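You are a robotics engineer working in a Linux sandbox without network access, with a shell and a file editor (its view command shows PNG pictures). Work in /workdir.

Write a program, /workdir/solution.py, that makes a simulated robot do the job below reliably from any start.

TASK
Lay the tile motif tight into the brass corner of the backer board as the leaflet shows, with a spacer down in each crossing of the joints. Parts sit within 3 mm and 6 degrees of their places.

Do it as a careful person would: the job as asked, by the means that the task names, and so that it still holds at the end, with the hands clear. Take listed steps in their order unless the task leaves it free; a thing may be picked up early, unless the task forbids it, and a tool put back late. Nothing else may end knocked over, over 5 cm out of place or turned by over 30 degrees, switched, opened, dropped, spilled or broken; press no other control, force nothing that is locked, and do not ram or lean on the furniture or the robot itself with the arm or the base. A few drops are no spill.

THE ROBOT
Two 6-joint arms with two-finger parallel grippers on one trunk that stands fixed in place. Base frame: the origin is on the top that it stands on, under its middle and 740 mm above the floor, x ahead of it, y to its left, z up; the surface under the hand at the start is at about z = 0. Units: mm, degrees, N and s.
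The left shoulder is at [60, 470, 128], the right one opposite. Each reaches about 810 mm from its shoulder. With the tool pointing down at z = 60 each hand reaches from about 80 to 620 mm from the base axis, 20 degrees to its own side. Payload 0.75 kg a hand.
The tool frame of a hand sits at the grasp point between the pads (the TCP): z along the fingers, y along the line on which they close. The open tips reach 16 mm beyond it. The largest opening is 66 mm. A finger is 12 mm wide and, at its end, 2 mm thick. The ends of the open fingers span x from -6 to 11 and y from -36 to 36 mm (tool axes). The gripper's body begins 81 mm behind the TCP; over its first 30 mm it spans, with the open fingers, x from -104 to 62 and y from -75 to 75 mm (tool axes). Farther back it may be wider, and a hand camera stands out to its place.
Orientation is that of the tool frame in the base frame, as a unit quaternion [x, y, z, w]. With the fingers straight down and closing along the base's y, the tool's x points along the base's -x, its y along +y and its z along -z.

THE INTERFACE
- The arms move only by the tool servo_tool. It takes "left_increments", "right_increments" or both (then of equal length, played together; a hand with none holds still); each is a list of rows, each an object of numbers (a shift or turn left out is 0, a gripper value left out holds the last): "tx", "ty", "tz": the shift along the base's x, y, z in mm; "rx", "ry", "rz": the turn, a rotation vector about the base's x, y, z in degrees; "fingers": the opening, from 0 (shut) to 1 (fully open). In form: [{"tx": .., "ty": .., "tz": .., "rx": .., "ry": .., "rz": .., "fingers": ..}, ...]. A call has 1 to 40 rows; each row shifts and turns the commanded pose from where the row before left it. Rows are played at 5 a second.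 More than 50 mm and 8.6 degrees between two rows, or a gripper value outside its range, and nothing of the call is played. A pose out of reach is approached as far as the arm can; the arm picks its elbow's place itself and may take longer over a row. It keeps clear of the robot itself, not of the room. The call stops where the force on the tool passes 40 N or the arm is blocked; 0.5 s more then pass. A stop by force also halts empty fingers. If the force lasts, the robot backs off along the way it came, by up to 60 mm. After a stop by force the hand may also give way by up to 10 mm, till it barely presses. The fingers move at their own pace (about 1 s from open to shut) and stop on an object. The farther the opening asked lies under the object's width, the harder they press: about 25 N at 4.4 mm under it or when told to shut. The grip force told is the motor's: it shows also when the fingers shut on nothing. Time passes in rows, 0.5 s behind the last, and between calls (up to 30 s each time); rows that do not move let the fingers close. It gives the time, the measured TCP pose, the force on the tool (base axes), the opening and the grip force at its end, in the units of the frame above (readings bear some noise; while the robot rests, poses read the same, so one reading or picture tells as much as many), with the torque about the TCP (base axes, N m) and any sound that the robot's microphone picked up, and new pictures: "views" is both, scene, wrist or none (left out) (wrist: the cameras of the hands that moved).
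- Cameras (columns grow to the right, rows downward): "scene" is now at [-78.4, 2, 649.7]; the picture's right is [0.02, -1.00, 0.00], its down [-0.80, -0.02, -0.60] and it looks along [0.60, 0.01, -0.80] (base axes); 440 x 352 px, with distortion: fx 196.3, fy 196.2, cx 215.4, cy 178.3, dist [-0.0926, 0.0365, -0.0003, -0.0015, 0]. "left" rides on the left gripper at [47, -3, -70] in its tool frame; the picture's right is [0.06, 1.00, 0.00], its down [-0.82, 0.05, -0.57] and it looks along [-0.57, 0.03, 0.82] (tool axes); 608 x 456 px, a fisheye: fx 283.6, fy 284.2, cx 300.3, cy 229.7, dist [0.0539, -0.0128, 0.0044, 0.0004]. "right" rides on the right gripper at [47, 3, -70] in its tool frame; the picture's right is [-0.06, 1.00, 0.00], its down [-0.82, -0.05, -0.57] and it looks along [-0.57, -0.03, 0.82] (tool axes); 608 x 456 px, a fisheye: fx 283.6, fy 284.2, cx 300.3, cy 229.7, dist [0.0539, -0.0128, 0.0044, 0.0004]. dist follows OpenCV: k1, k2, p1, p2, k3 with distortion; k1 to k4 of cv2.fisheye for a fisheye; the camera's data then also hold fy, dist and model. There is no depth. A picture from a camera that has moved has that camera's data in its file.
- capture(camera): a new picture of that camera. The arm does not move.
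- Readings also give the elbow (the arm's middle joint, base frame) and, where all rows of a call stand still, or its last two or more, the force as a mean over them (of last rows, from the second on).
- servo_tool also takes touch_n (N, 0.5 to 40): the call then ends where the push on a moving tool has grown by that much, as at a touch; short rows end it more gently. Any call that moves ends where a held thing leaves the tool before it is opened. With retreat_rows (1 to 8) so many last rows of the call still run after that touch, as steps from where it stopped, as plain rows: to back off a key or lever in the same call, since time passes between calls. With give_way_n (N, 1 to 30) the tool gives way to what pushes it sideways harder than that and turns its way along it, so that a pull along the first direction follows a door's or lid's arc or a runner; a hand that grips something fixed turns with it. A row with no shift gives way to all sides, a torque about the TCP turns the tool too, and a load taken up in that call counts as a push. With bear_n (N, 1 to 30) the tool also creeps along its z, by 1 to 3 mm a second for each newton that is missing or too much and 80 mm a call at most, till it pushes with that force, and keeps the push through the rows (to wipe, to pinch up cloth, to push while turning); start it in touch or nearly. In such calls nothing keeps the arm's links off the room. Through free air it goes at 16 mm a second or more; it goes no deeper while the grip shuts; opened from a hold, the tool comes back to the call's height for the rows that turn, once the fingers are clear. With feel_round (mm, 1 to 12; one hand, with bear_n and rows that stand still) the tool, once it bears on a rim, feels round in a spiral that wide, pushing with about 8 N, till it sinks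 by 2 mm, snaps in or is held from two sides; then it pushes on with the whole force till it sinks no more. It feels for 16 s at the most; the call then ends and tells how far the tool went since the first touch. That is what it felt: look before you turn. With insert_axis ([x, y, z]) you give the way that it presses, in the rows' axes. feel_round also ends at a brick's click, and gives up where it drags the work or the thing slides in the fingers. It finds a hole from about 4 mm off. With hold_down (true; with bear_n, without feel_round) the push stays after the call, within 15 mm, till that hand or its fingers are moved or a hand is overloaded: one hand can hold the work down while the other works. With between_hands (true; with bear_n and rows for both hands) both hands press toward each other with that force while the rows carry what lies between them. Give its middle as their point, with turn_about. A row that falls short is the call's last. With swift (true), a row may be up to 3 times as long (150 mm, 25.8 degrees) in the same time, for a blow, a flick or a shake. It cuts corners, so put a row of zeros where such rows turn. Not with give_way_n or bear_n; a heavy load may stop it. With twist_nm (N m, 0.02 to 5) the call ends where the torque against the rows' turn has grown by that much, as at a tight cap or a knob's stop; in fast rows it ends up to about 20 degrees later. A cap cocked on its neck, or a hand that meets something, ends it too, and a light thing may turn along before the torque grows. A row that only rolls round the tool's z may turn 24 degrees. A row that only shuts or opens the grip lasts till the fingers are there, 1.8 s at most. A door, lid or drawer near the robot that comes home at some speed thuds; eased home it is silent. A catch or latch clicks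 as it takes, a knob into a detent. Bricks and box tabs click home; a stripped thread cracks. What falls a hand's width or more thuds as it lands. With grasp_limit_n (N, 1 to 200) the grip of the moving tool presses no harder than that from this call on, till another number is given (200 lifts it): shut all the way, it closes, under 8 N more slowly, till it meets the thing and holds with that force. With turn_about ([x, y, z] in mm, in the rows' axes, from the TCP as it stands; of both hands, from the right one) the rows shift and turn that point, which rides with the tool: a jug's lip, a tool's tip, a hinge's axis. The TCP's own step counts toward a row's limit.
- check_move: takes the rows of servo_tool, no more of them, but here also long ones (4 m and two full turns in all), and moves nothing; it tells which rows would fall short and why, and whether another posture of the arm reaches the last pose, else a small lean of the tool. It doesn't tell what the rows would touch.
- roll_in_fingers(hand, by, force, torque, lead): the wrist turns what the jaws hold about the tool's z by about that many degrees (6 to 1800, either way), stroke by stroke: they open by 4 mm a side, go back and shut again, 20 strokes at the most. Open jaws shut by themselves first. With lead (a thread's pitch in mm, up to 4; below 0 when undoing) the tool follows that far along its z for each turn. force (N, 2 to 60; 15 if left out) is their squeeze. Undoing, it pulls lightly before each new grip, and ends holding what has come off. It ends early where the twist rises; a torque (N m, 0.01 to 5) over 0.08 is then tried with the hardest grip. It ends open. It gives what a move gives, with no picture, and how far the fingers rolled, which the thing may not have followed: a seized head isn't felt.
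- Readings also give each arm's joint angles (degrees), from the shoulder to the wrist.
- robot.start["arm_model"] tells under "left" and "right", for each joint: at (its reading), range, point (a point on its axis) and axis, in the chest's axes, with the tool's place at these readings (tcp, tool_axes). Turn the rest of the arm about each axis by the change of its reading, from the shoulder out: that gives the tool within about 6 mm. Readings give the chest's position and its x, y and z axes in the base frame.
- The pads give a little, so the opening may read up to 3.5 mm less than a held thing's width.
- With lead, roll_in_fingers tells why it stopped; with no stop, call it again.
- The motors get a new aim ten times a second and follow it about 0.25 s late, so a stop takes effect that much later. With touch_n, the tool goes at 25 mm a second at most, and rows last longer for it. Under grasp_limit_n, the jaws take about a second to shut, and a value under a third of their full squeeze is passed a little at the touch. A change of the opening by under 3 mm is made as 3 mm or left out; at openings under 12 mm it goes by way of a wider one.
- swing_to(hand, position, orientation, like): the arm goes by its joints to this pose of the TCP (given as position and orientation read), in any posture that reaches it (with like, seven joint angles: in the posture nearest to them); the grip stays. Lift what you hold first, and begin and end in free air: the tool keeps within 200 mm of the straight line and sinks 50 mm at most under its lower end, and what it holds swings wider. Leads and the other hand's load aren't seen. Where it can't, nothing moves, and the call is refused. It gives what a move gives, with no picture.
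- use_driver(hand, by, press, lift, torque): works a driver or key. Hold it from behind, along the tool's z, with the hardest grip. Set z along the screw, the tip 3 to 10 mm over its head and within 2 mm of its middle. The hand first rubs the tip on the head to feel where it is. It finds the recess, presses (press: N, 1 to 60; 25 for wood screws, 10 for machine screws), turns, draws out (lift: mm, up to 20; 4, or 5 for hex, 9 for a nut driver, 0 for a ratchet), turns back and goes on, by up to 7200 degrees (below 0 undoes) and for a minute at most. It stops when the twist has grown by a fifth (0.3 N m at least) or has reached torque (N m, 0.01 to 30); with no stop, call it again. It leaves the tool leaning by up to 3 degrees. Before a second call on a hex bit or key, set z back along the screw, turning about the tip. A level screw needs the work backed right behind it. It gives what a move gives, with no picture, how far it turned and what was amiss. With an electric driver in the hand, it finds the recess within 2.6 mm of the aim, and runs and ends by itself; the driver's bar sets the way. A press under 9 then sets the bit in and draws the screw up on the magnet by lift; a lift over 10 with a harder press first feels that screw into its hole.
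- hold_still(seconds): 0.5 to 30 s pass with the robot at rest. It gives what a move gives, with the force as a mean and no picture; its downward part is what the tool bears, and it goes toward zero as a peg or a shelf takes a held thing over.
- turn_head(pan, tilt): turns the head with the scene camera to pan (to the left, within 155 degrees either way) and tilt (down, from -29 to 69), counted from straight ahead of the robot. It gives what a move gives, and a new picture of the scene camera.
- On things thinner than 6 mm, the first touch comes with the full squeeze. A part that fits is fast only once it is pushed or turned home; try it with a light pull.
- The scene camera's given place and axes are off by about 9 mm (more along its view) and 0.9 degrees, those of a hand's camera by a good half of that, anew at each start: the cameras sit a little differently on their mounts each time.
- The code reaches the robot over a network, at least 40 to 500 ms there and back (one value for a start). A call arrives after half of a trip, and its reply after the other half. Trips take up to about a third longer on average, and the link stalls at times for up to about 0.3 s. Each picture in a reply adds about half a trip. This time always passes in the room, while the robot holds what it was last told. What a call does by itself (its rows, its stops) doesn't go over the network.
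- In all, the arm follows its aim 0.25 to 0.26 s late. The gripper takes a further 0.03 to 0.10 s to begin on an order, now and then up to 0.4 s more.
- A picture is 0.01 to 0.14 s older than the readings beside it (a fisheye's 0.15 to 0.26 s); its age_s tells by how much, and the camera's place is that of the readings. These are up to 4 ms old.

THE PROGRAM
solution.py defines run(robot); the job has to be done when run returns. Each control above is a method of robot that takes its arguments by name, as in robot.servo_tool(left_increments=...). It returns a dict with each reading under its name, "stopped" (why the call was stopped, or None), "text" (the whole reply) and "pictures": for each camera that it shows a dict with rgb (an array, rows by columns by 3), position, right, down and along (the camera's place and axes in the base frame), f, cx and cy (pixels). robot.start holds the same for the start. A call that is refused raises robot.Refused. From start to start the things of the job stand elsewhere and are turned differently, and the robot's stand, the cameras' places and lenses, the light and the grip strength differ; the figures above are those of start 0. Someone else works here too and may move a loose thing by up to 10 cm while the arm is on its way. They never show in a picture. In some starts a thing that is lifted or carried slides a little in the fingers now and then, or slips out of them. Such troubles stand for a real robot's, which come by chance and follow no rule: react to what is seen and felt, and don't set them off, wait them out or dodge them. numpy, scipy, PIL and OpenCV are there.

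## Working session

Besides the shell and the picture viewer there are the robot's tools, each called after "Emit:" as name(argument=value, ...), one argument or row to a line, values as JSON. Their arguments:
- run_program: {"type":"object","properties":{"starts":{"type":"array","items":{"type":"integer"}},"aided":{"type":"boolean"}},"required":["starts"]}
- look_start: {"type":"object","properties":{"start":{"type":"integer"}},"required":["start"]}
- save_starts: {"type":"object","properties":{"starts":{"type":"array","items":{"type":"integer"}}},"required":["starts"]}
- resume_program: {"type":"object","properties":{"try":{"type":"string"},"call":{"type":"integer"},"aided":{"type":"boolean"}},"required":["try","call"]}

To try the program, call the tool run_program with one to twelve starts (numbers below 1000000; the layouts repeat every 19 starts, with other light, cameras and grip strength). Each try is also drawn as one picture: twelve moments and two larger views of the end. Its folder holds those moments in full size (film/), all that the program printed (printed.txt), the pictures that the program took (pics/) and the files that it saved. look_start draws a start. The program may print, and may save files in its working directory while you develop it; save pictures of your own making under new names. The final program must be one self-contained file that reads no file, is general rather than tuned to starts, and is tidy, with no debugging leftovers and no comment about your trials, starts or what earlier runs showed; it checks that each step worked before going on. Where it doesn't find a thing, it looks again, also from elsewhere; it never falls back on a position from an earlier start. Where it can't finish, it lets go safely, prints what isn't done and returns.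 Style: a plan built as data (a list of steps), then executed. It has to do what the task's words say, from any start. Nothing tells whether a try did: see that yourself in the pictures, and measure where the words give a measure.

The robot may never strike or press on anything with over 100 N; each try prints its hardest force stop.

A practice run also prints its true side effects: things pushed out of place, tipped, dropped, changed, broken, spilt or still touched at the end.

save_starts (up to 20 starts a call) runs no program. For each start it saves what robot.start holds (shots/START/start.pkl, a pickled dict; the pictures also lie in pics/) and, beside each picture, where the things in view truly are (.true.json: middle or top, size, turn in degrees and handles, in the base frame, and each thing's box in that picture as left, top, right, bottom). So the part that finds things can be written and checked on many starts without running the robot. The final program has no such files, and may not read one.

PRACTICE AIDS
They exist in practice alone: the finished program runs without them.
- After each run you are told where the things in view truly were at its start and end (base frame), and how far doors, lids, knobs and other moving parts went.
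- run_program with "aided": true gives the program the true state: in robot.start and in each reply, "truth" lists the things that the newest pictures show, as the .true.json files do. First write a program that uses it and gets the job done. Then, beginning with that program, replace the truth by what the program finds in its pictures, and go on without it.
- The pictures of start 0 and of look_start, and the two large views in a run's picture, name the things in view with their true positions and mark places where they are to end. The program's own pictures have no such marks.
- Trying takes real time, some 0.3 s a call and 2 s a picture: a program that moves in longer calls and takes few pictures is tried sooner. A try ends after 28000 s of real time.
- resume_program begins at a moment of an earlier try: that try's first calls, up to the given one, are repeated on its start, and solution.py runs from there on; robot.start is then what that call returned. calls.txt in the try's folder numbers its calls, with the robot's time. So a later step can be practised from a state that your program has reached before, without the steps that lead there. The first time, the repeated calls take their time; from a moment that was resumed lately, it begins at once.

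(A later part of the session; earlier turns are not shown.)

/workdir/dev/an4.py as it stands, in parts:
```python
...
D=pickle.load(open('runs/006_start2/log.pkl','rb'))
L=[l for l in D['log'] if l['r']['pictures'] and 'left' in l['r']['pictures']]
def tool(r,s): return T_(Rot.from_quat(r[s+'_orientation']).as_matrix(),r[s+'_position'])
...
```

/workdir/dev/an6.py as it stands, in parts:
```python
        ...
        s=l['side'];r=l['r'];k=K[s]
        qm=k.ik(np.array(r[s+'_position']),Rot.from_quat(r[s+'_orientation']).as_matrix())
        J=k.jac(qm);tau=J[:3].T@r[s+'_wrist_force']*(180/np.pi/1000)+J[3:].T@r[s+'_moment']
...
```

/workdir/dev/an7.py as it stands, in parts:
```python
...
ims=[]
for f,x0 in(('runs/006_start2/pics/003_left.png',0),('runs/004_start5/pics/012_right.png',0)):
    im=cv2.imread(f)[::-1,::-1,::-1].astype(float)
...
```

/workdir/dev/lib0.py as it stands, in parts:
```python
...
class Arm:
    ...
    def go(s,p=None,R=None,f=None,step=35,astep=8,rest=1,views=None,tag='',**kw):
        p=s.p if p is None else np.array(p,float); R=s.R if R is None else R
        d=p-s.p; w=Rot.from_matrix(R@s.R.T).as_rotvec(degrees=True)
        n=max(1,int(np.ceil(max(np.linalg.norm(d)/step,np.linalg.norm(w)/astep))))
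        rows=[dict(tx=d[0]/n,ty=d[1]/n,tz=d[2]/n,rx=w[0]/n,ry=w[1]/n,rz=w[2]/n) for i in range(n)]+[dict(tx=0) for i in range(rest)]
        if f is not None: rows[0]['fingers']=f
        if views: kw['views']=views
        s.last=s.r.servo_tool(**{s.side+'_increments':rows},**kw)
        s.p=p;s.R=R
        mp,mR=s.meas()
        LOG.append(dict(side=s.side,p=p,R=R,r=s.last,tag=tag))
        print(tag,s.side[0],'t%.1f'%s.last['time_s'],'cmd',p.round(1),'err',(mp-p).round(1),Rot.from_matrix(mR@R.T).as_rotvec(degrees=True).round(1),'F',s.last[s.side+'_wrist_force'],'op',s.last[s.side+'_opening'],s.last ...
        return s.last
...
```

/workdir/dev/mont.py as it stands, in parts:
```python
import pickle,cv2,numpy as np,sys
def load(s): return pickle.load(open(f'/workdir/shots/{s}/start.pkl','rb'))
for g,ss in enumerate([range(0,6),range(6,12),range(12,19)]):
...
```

View /workdir/view/a.png

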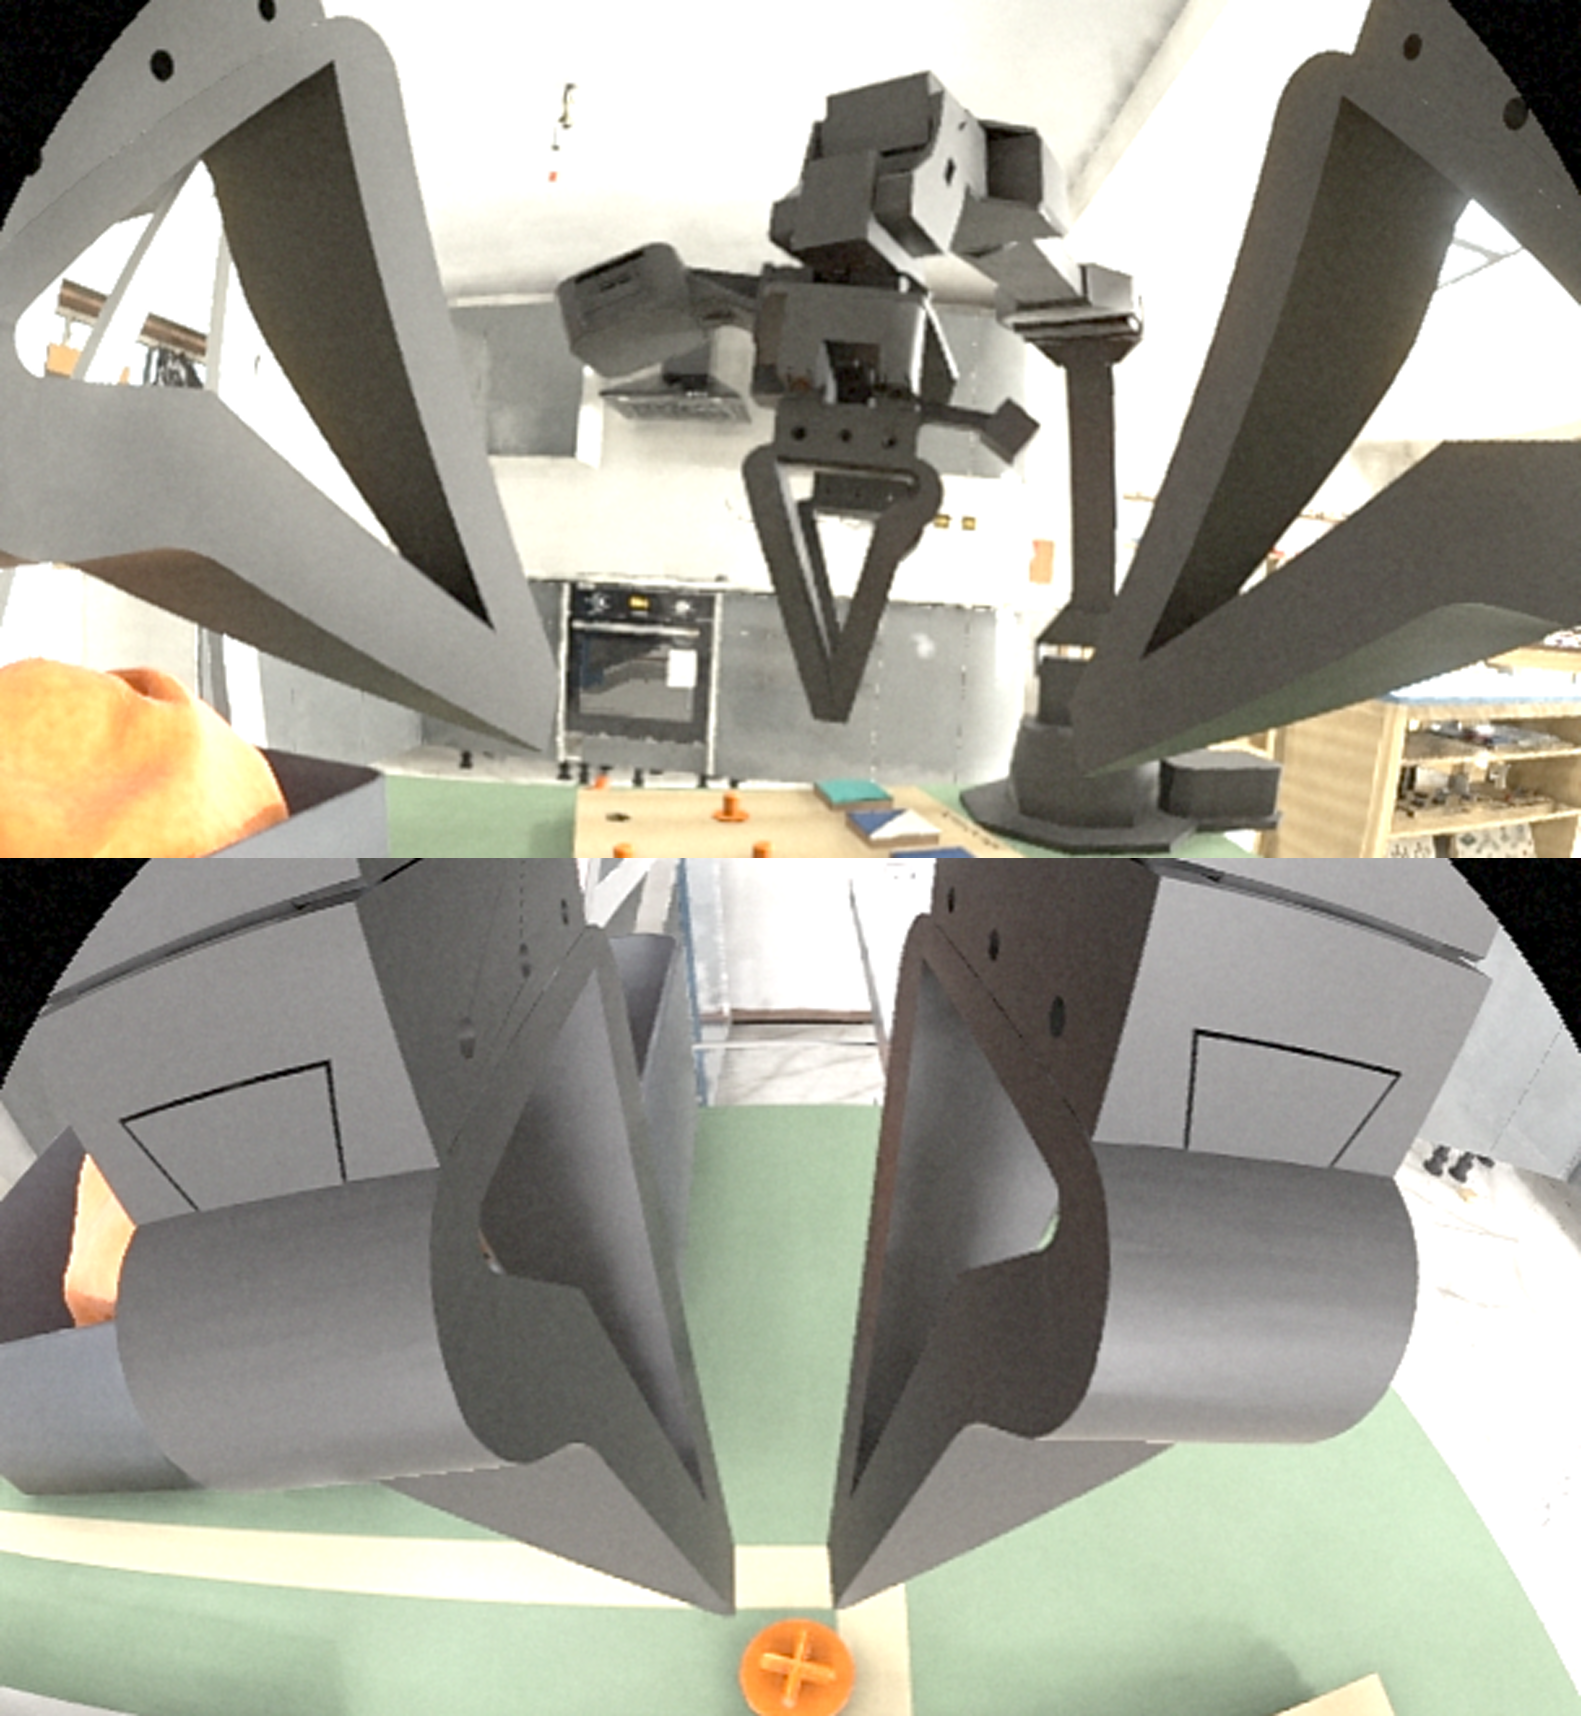

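```bash
cd /workdir; mkdir -p src; cat > src/a_geometry.py <<'E'
"""Lays a 3 x 3 tile motif into the brass corner of a backer board and sets its four spacers.

Everything is found by fitting the known shapes of the parts to camera pictures. The same fits
calibrate the arms, whose readings are a few degrees off. Units: mm and degrees, base frame.
"""
import itertools

import cv2
import numpy as np
from scipy.optimize import least_squares
from scipy.spatial.transform import Rotation

# ---------------------------------------------------------------------------------- geometry

UP = np.array([0.0, 0.0, 1.0])
RAD = np.pi / 180


def unit(v):
    v = np.asarray(v, float)
    return v / (np.linalg.norm(v, axis=-1, keepdims=True) + 1e-12)


def wrap(angle, period=360.0):
    return (angle + period / 2) % period - period / 2


def rot_x(a):
    c, s = np.cos(a * RAD), np.sin(a * RAD)
    return np.array([[1.0, 0, 0], [0, c, -s], [0, s, c]])


def rot_y(a):
    c, s = np.cos(a * RAD), np.sin(a * RAD)
    return np.array([[c, 0, s], [0, 1.0, 0], [-s, 0, c]])


def rot_z(a):
    c, s = np.cos(a * RAD), np.sin(a * RAD)
    return np.array([[c, -s, 0], [s, c, 0], [0, 0, 1.0]])


def rot_of(vector):
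    return cv2.Rodrigues(np.asarray(vector, float) * RAD)[0]


def vector_of(rot):
    return Rotation.from_matrix(rot).as_rotvec() / RAD


def pose(position=(0, 0, 0), rot=None):
    out = np.eye(4)
    out[:3, 3] = position
    if rot is not None:
        out[:3, :3] = rot
    return out


def inv(frame):
    return pose(-frame[:3, :3].T @ frame[:3, 3], frame[:3, :3].T)


def apply(frame, points):
    return np.asarray(points, float) @ frame[:3, :3].T + frame[:3, 3]


def shifted(frame, by):
    return pose(frame[:3, 3] + by, frame[:3, :3])


def from_twist(twist):
    return pose(twist[:3], rot_of(twist[3:]))


def to_twist(frame):
    return np.r_[frame[:3, 3], vector_of(frame[:3, :3])]


def step_between(a, b):
    """The shift and the turn, both in base axes, that take pose a to pose b."""
    return np.r_[b[:3, 3] - a[:3, 3], vector_of(b[:3, :3] @ a[:3, :3].T)]


def stepped(frame, step):
    return pose(frame[:3, 3] + step[:3], rot_of(step[3:]) @ frame[:3, :3])


def yaw_of(frame):
    return np.arctan2(frame[1, 0] - frame[0, 1], frame[0, 0] + frame[1, 1]) / RAD


def tilt_of(frame):
    return np.arccos(np.clip(frame[2, 2], -1, 1)) / RAD


def flat(x, y, z, yaw):
    return pose((x, y, z), rot_z(yaw))


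def pointing_down(yaw, lean=0.0):
    """Tool axes: the hand camera faces along yaw, and the fingers lean that way by lean."""
    return rot_z(yaw) @ rot_y(180 - lean)


def grid(*axes):
    return np.stack(np.meshgrid(*axes, indexing="ij"), -1).reshape(-1, len(axes))


def box_distance(points, low, high):
    """Signed distance of points from an axis-aligned box."""
    d = np.maximum(np.asarray(low) - points, points - np.asarray(high))
    return np.linalg.norm(np.maximum(d, 0), axis=-1) + np.minimum(d.max(-1), 0)


def box_hides(eye, points, low, high):
    """Whether an axis-aligned box lies between the eye and each of the points."""
    ray = points - eye
    ray = np.where(np.abs(ray) < 1e-9, 1e-9, ray)
    a, b = (np.asarray(low) - eye) / ray, (np.asarray(high) - eye) / ray
    near, far = np.minimum(a, b).max(-1), np.maximum(a, b).min(-1)
    return (near < far) & (far > 0) & (near < 1 - 0.5 / np.linalg.norm(ray, axis=-1))


E
cat > src/b_vision.py <<'E'
# ---------------------------------------------------------------------------------- pictures

TABLE_RGB = np.array([115.0, 130.0, 100.0])


def above(x, level, soft):
    return np.clip((x - level) / (2 * soft) + 0.5, 0, 1)


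def below(x, level, soft):
    return 1 - above(x, level, soft)


# How well a colour fits each class, from r = log(R/G), b = log(B/G) and the brightness l,
# in a picture that is balanced on the green of the table.
COLOURS = {
    "blue": lambda r, b, l: above(b - r, 0.26, 0.08) * above(b, 0.1, 0.06) * above(r, -0.6, 0.1),
    "teal": lambda r, b, l: below(r, -0.36, 0.1) * below(b, 0.1, 0.08) * above(b - r, 0.1, 0.1),
    "yellow": lambda r, b, l: below(b, -0.68, 0.12) * below(r, 0.5, 0.08) * above(r, 0.03, 0.05)
    * below(b + 1.3 * r, -0.3, 0.12),
    "orange": lambda r, b, l: above(r, 0.54, 0.1) * below(b, -0.35, 0.15),
    "green": lambda r, b, l: below(r, -0.035, 0.03) * above(r, -0.35, 0.08) * below(b, -0.1, 0.05),
    "wood": lambda r, b, l: above(r, 0.09, 0.03) * below(r, 0.48, 0.08) * below(b, -0.22, 0.05)
    * above(b + 1.3 * r, -0.35, 0.12),
    "grey": lambda r, b, l: neutral(r, b) * above(l, 0.55, 0.15) * below(l, 1.75, 0.2),
    "white": lambda r, b, l: neutral(r, b) * above(l, 1.3, 0.2),
    "dark": lambda r, b, l: below(np.hypot(r - 0.03, b + 0.04), 0.2, 0.08) * below(l, 0.85, 0.2),
}


def neutral(r, b):
    return below(np.abs(r - 0.04), 0.09, 0.04) * below(np.abs(b + 0.07), 0.16, 0.05)


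def colour_fit(name, rgb):
    c = np.log(rgb + 8)
    return COLOURS[name](c[..., 0] - c[..., 1], c[..., 2] - c[..., 1], rgb[..., 1] / TABLE_RGB[1])


class View:
    """A picture with its lens, its camera's pose and what the robot itself hides in it."""

    def __init__(self, picture, gain=None):
        self.focal = np.array([picture["f"], picture["fy"]])
        self.middle = np.array([picture["cx"], picture["cy"]])
        self.dist = np.asarray(picture["dist"], float)
        self.fisheye = picture["model"] == "fisheye"
        axes = np.array([picture["right"], picture["down"], picture["along"]], float).T
        self.pose = pose(picture["position"], Rotation.from_matrix(axes).as_matrix())
        raw = np.asarray(picture["rgb"], np.float32)[..., :3]
        self.gain = self.balance(raw, gain)
        self.rgb = (raw * self.gain).astype(np.float32)
        self.hidden = np.zeros(raw.shape[:2], np.float32)
        if self.fisheye:
            self.hidden[:] = 1
            cv2.circle(self.hidden, tuple(int(v) for v in self.middle), 312, 0, -1)
        self.maps = {}

    @staticmethod
    def balance(raw, earlier):
        c = raw[::3, ::3].reshape(-1, 3) + 1
        r, b = np.log(c[:, 0] / c[:, 1]), np.log(c[:, 2] / c[:, 1])
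        table = c[(r < -0.04) & (r > -0.3) & (b < -0.14) & (b > -0.5) & (c[:, 1] > 45)]
        if earlier is not None and len(table) < 3000:
            return earlier
        if len(table) < 30:
            return np.ones(3)
        hue = np.median(table / table[:, 1:2], axis=0)
        return TABLE_RGB / (hue * np.percentile(table[:, 1], 60))

    def colour(self, name):
        if name not in self.maps:
            self.maps[name] = colour_fit(name, self.rgb).astype(np.float32)
        return self.maps[name]

    def pixels(self, p):
        """Pixels of points given in the camera's frame."""
        k = self.dist
        if self.fisheye:
            radius = np.hypot(p[..., 0], p[..., 1]) + 1e-9
            angle = np.arctan2(radius, p[..., 2])
            s = angle * angle
            bent = angle * (1 + s * (k[0] + s * (k[1] + s * (k[2] + s * k[3]))))
            return p[..., :2] * (bent / radius)[..., None] * self.focal + self.middle
        depth = np.maximum(p[..., 2], 1.0)
        x, y = np.clip(p[..., 0] / depth, -3, 3), np.clip(p[..., 1] / depth, -3, 3)
        s = x * x + y * y
        g = 1 + s * (k[0] + s * (k[1] + s * k[4]))
        bent = np.stack([x * g + 2 * k[2] * x * y + k[3] * (s + 2 * x * x),
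                         y * g + k[2] * (s + 2 * y * y) + 2 * k[3] * x * y], -1)
        return bent * self.focal + self.middle

    def project(self, points):
        return self.pixels(apply(inv(self.pose), points))

    def rays(self, pixels):
        """Unit directions of pixels in the base frame."""
        d = (np.asarray(pixels, float).reshape(-1, 2) - self.middle) / self.focal
        if self.fisheye:
            k, bent = self.dist, np.linalg.norm(d, axis=1) + 1e-9
            angle = bent
            for _ in range(8):
                s = angle * angle
                angle = bent / (1 + s * (k[0] + s * (k[1] + s * (k[2] + s * k[3]))))
            local = np.c_[d * (np.sin(angle) / bent)[:, None], np.cos(angle)]
        else:
            local = np.c_[d, np.ones(len(d))]
            for _ in range(12):
                local[:, :2] += d - (self.pixels(local) - self.middle) / self.focal
        return unit(local) @ self.pose[:3, :3].T

    def on_plane(self, pixels, height):
        rays = self.rays(pixels)
        reach = (height - self.pose[2, 3]) / np.minimum(rays[:, 2], -0.02)
        return self.pose[:3, 3] + rays * reach[:, None]

    @staticmethod
    def sample(image, pixels, outside=0.0):
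        uv = np.asarray(pixels, np.float32)
        rows = uv.reshape(-1, uv.shape[-2], 2)
        out = cv2.remap(image, rows[..., 0], rows[..., 1], cv2.INTER_LINEAR,
                        borderMode=cv2.BORDER_CONSTANT, borderValue=(outside,) * 3)
        return out.reshape(uv.shape[:-1] + image.shape[2:])

    def shows(self, pixels):
        return self.sample(self.hidden, pixels, 1.0) < 0.05

    def hide(self, points, margin=2):
        """Masks the convex hull of points."""
        hull = cv2.convexHull(np.clip(self.project(points), -999, 1999).astype(np.float32))
        hull = hull.round().astype(np.int32)
        cv2.fillConvexPoly(self.hidden, hull, 1)
        cv2.polylines(self.hidden, [hull], True, 1, 2 * margin + 1)


# ---------------------------------------------------------------------------------- edge fits

class Body:
    """A rigid thing. sigma is how far a fit may shift and turn it, in its own axes."""

    boxes = ()

    def __init__(self, frame, sigma=(0,) * 6):
        self.pose = frame
        self.sigma = np.array(sigma, float)
        self.seen = self.expected = 0
        self.sides = {}
        self.spread = np.full(6, np.inf)

    def lines(self, eye):
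        """The edges seen from the eye: (from, to, inward direction, colour within, name)."""
        return []

    def distance(self, points):
        local = apply(inv(self.pose), points)
        return np.min([box_distance(local, *box) for box in self.boxes], axis=0)

    def hides(self, eye, points):
        to_local = inv(self.pose)
        eye, points = apply(to_local, eye), apply(to_local, points)
        return np.any([box_hides(eye, points, *box) for box in self.boxes], axis=0)

    @property
    def share(self):
        """The part of its expected edges that the last fit found."""
        return self.seen / max(self.expected, 1)


def outline(eye, corners, top, foot, colour, name=""):
    """Silhouette lines of an upright prism whose corners run anticlockwise."""
    lines = []
    for i, (a, b) in enumerate(zip(corners, corners[1:] + corners[:1])):
        inward = unit([a[1] - b[1], b[0] - a[0], 0])
        z = foot if (eye[:2] - a) @ inward[:2] < 0 else top
        tint = colour if isinstance(colour, str) else colour[i]
        lines.append(((*a, z), (*b, z), inward, tint, f"{name}{i}"))
    return lines


def rectangle(half_x, half_y):
    return [(-half_x, -half_y), (half_x, -half_y), (half_x, half_y), (-half_x, half_y)]


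def edge_samples(view, body, others):
    """Visible points along a body's edges, with their pixels and outward picture normals."""
    eye = view.pose[:3, 3]
    points, along, inward, colours, names = [], [], [], [], []
    for a, b, within, colour, name in body.lines(apply(inv(body.pose), eye)):
        a, b = np.array(a, float), np.array(b, float)
        ends = view.project(apply(body.pose, [a, (a + b) / 2, b]))
        length = np.linalg.norm(np.diff(ends, axis=0), axis=1).sum()
        n = int(np.clip(length / 4, 3, 45))
        end = min(0.3, 3 / max(length, 1))
        points.append(a + np.linspace(end, 1 - end, n)[:, None] * (b - a))
        along += [unit(b - a)] * n
        inward += [within] * n
        colours += [colour] * n
        names += [name] * n
    points, colours, names = np.vstack(points), np.array(colours), np.array(names)
    world = apply(body.pose, points)
    uv = view.project(world)
    tangent = unit(view.project(apply(body.pose, points + np.array(along) * 0.1)) - uv)
    normal = np.c_[tangent[:, 1], -tangent[:, 0]]
    within = view.project(apply(body.pose, points + np.array(inward) * 0.1)) - uv
    normal *= -np.sign((normal * within).sum(1))[:, None]
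    keep = view.shows(uv + 2 * normal) & view.shows(uv - 2 * normal)
    lifted = world + UP * 0.7
    for other in others:
        if other.boxes:
            keep &= ~other.hides(eye, lifted)
    return points[keep], uv[keep], normal[keep], colours[keep], names[keep]


def match_edges(view, uv, normal, colours, window):
    """Looks along each normal for the border of the colour within. Gives offsets and weights."""
    pad = 4
    offsets = np.arange(-window - pad, window + pad + 1)
    at = uv[:, None] + offsets[None, :, None] * normal[:, None]
    side = np.c_[normal[:, 1], -normal[:, 0]][:, None] * 1.2
    rgb = sum(view.sample(view.rgb, at + k * side) for k in (-1, 0, 1)) / 3
    count = 2 * window + 1

    def part(values, k):
        return values[:, pad + k:pad + k + count]

    inner, outer = (part(rgb, -2) + part(rgb, -3)) / 2, (part(rgb, 2) + part(rgb, 3)) / 2
    contrast = np.linalg.norm(np.log(inner + 15) - np.log(outer + 15), axis=-1)
    way = unit(inner - outer)
    slope = [((part(rgb, k - 1) - part(rgb, k + 1)) * way).sum(-1) for k in (-1, 0, 1)]
    score = above(contrast, 0.22, 0.14) * ((slope[1] >= slope[0]) & (slope[1] > slope[2]))
    score *= np.clip(slope[1] / (np.linalg.norm(inner - outer, axis=-1) + 1e-6), 0, 0.7) / 0.7
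    free = view.shows(at)
    score *= part(free, -2) & part(free, 2)
    for name in set(colours):
        rows = colours == name
        alike = colour_fit(name, outer[rows])
        brighter = inner[rows][..., 1] > outer[rows][..., 1]
        if name == "white":
            alike = np.where(brighter, 0.3 * alike, 1.0)
        elif name == "dark":
            alike = np.where(brighter, alike, 0.3 * alike)
        score[rows] *= colour_fit(name, inner[rows]) * (1 - 0.9 * alike)
    best = (score * np.exp(-0.5 * (offsets[pad:-pad] / (window + 0.5)) ** 2)).argmax(1)
    rows = np.arange(len(uv))
    before, peak, after = (s[rows, best] for s in slope)
    fine = np.clip(0.5 * (before - after) / np.minimum(before - 2 * peak + after, -1e-6), -1, 1)
    return best - window + fine, above(score[rows, best], 0.25, 0.15)


def fit(view, bodies, windows=(10, 5, 3, 2), camera=(0, 0), pivot=None, blockers=()):
    """Moves the bodies, and the camera within its (shift, turn) sigma, onto the picture's edges.

    Gives the covariance of the camera's shift and turn about the pivot.
    """
    pivot = view.pose[:3, 3].copy() if pivot is None else pivot
    sigma = np.maximum(np.concatenate([np.repeat(camera, 3)] + [b.sigma for b in bodies]), 1e-4)
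    first, first_camera = [b.pose for b in bodies], view.pose
    state = np.zeros(len(sigma))
    for window in windows:
        matches = []
        for body in bodies:
            points, uv, normal, colours, names = edge_samples(view, body, [*bodies, *blockers])
            offset = weight = np.zeros(0)
            if len(points):
                offset, weight = match_edges(view, uv, normal, colours, window)
            matches.append((points, uv + offset[:, None] * normal, normal, weight, names))
        for scale in np.maximum(window * np.array([0.6, 0.35, 0.2, 0.2]), 0.5):
            stiffness, pull = np.diag(sigma ** -2.0), -state / sigma ** 2
            for i, (body, (points, target, normal, weight, names)) in enumerate(zip(bodies, matches)):
                world = apply(body.pose, points)
                local = apply(inv(view.pose), world)
                uv = view.pixels(local)
                miss = ((target - uv) * normal).sum(1)
                slope = np.stack([((view.pixels(local + 0.01 * e) - uv) * normal).sum(1) / 0.01
                                  for e in np.eye(3)], 1) @ view.pose[:3, :3].T
                own = slope @ body.pose[:3, :3]
                rows = np.c_[-slope, -np.cross(world - pivot - state[:3], slope) * RAD,
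                             own, np.cross(points, own) * RAD]
                w = weight / (1 + (miss / scale) ** 2) ** 2 / max(scale, 0.7) ** 2
                columns = np.r_[0:6, 6 * i + 6:6 * i + 12]
                stiffness[np.ix_(columns, columns)] += rows.T @ (rows * w[:, None])
                pull[columns] += rows.T @ (miss * w)
                good = (weight > 0.3) & (np.abs(miss) < 1.2)
                body.seen, body.expected = int(good.sum()), len(points)
                body.sides = {n: (int(good[names == n].sum()), int((names == n).sum()))
                              for n in set(names)}
            state += np.linalg.solve(stiffness, pull)
            view.pose = pose(pivot) @ from_twist(state[:6]) @ pose(-pivot) @ first_camera
            for i, body in enumerate(bodies):
                body.pose = first[i] @ from_twist(state[6 * i + 6:6 * i + 12])
    covariance = np.linalg.inv(stiffness)
    for i, body in enumerate(bodies):
        body.spread = np.sqrt(np.diag(covariance)[6 * i + 6:6 * i + 12])
    return covariance[:6, :6]


E
cat > dev/dbg.py <<'E'
import sys,glob,pickle,json
for f in sorted(glob.glob('/workdir/src/[a-z]_*.py')): exec(compile(open(f).read(),f,'exec'))
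np.set_printoptions(precision=2,suppress=True,linewidth=220,floatmode='fixed',sign=' ')
def show(name,im): cv2.imwrite('/workdir/view/'+name+'.png',np.ascontiguousarray(im[...,::-1]))
def reading(r,s): return pose(r[s+'_position'],Rotation.from_quat(r[s+'_orientation']).as_matrix())
def draw(view,bodies,z=1,blockers=(),text='',turn=None,mask=False):
    im=np.clip(view.rgb,0,255)
    if mask: im=im*(1-.4*view.hidden[...,None])+np.array([60,0,60])*view.hidden[...,None]
    im=cv2.resize(im.astype('uint8'),None,fx=z,fy=z,interpolation=cv2.INTER_CUBIC)
    for b in bodies:
        if not b.lines(np.array([1.,2,300])): continue
        P,uv,n,c,nm=edge_samples(view,b,[*bodies,*blockers])
        if not len(P):continue
        o,w=match_edges(view,uv,n,c,2)
        for p,oo,ww in zip(uv,o,w):
            cv2.circle(im,tuple((((p+.5)*z-.5)*16).astype(int)),14,(0,255,0) if ww>.3 and abs(oo)<1.2 else (255,0,0),-1,cv2.LINE_AA,4)
    if view.fisheye if turn is None else turn: im=im[::-1,::-1].copy()
    cv2.putText(im,text,(3,14),0,.5,(255,255,0),1)
    return im
def tile_up(ims,cols,w=None):
    if w: ims=[cv2.resize(i,(w,w*3//4),interpolation=cv2.INTER_AREA) for i in ims]
    ims=list(ims)
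    while len(ims)%cols: ims.append(ims[0]*0)
    return np.vstack([np.hstack(ims[i:i+cols]) for i in range(0,len(ims),cols)])
def start_of(s): return pickle.load(open(f'/workdir/shots/{s}/start.pkl','rb'))
def truth_of(s):
    T={}
    for c in ['scene','left','right']:
        for t in json.load(open(f'/workdir/shots/{s}/pics/000_{c}.true.json'))['things']: T[(t['name'],tuple(t['centre']))]=t
    return list(T.values())
E
cat > dev/an8.py <<'E'
exec(open('/workdir/dev/dbg.py').read())
# finger shape: bundle fit
def flines(x,op):
    xa,xb,y0,zt,sx,sy,tx,ty,yb=x;L=[]
    for s in(-1,1):
        A=np.array([xa,s*(op/2+y0),zt]);B=np.array([xb,s*(op/2+y0),zt]);B2=B+[0,s*yb,0]
        L+=[(A,A+np.array([-sx,s*sy,-1])*55,np.array([1,0,0.]),'dark',f'far{s}'),(A,B,np.array([0,0,-1.]),'dark',f'end{s}'),(B2,B2+np.array([tx,s*ty,-1])*32,np.array([0,-s,0.]),'dark',f'near{s}')]
    return L
class F(Body):
    def lines(s,eye): return flines(X,s.op)
X=np.array([-3.,8,0,16,.4,.08,.25,.4,.5])
items=[]
def add(key,r,s):
    v=View(r['pictures'][s]);H=inv(reading(r,s))@v.pose;items.append((key,v,H,r[s+'_opening']))
for s in range(19):
    d=start_of(s)
    for c in('left','right'): add((s,c),d,c)
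for run,s in(('004_start5',5),('006_start6',6),('006_start11',11),('006_start12',12),('005_start8',8),('005_start4',4),('005_start13',13)):
    for l in pickle.load(open(f'runs/{run}/log.pkl','rb'))['log'][:(12 if s==5 else 99):(1 if s==5 else 2)]:
        if l['side'] in l['r']['pictures']: add((s,l['side']),l['r'],l['side'])
keys=sorted({i[0] for i in items});off={k:np.zeros(6) for k in keys};H0={}
for k,v,H,op in items: H0.setdefault(k,H)
def cam(k,o): return stepped(H0[k],o)
# coarse
for k in keys:
    its=[i for i in items if i[0]==k]; v,op=its[0][1],its[0][3]
    best=None
    f=F(np.eye(4));f.op=op;v.pose=H0[k]
    P=np.vstack([np.linspace(a,b,12) for a,b,*_ in f.lines(0)]);I=np.repeat([l[2] for l in f.lines(0)],12,0)
    G=grid(np.arange(-10,11,1.),np.arange(-10,11,1.),np.arange(-10,11,1.))
    d=v.colour('dark')
    sc=(v.sample(d,v.project(P+I*1.2-G[:,None]))-v.sample(d,v.project(P-I*1.2-G[:,None]))).mean(1)
    off[k][:3]=G[sc.argmax()]
for it,w in enumerate((8,5,3,2,2)):
    obs=[]
    for k,v,H,op in items:
        v.pose=cam(k,off[k]);f=F(np.eye(4));f.op=op
        P,uv,n,c,nm=edge_samples(v,f,[]);o,ww=match_edges(v,uv,n,c,w)
        L={l[4]:(j,l) for j,l in enumerate(f.lines(0))}
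        g=ww>.5
        idx=np.array([L[a][0] for a in nm]);t=np.array([(p-L[a][1][0])@unit(L[a][1][1]-L[a][1][0])/np.linalg.norm(L[a][1][1]-L[a][1][0]) for p,a in zip(P,nm)])
        obs.append((keys.index(k),v,op,idx[g],t[g],(uv+o[:,None]*n)[g],n[g]))
    def res(z):
        r=[]
        for ki,v,op,idx,t,tg,n in obs:
            L=flines(z[:9],op);A=np.array([l[0] for l in L])[idx];B=np.array([l[1] for l in L])[idx]
            v.pose=cam(keys[ki],z[9+6*ki:15+6*ki])
            r.append(((v.project(A+(B-A)*t[:,None])-tg)*n).sum(1)*.5)
        return np.concatenate(r+[(z[9:].reshape(-1,6)/[3,3,3,.4,.4,.4]).ravel()*.5])
    from scipy.sparse import lil_matrix
    z=np.r_[X,np.concatenate([off[k] for k in keys])];m=len(res(z));S=lil_matrix((m,len(z)),dtype=int);i=0
    for ki,v,op,idx,*_ in obs: S[i:i+len(idx),:9]=1;S[i:i+len(idx),9+6*ki:15+6*ki]=1;i+=len(idx)
    for j in range(9,len(z)):S[i+j-9,j]=1
    from scipy.optimize._numdiff import approx_derivative,group_columns
    S=S.tocsr();gr=group_columns(S)
    for _ in range(4):
        r=res(z);J=approx_derivative(res,z,method='2-point',sparsity=(S,gr));ww=1/(1+(r/(.15*w))**2);ww[i:]=1
        z=z-np.linalg.solve((J.T@J.multiply(ww[:,None])).toarray(),J.T@(r*ww))
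    X=z[:9];off={k:z[9+6*j:15+6*j] for j,k in enumerate(keys)}
    print(X.round(3).tolist(),np.median(abs(res(z)[:i]))*2,i)
O=np.array(list(off.values()));print(O.mean(0),O.std(0),abs(O).max(0));print(O[:8])
ims=[]
for k,v,H,op in [items[j] for j in(0,5,9,43,44,45,46,60,70)]:
    v.pose=cam(k,off[k]);f=F(np.eye(4));f.op=op;ims.append(draw(v,[f])[:330])
show('a',tile_up(ims,3))
pickle.dump({k:cam(k,off[k]) for k in keys},open('dev/handeye.pkl','wb'))
E
time python3 dev/an8.py
```

```text
[-1.045, 8.685, -0.302, 15.676, 0.352, 0.098, 0.218, 0.379, 2.334] 0.12802817752274584 15072
[-1.351, 8.641, -0.151, 16.233, 0.345, 0.092, 0.212, 0.402, 1.483] 0.07739827540082489 14867
[-1.464, 8.582, -0.066, 16.478, 0.347, 0.093, 0.21, 0.408, 1.38] 0.06268913724046526 14684
[-1.439, 8.581, -0.062, 16.367, 0.356, 0.098, 0.206, 0.418, 1.482] 0.06116698457950123 14546
[-1.42, 8.592, -0.067, 16.294, 0.358, 0.098, 0.205, 0.42, 1.509] 0.059908278371562415 14668
[-0.00 -0.15 -0.00 -0.11 -0.00  0.05] [ 3.72  3.51  4.54  0.30  0.26  0.36] [  9.29   8.37  12.64   0.98   0.68   0.70]
[[ 6.75  2.26 -1.91 -0.31 -0.10 -0.52]
 [ 1.25 -2.34  5.50  0.09 -0.08  0.13]
 [-4.33 -1.20  3.21 -0.19 -0.15  0.28]
 [-2.65  4.18  0.74 -0.07 -0.00  0.60]
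 [-6.11  2.47  3.05 -0.08  0.08  0.43]
 [ 3.02  4.48 -2.04  0.45  0.01 -0.19]
 [-1.14 -0.25  4.76 -0.34  0.13 -0.08]
 [-2.65 -2.53 -7.86 -0.14  0.00  0.34]]
real	0m10.306s
user	0m9.074s
sys	0m1.259s
```

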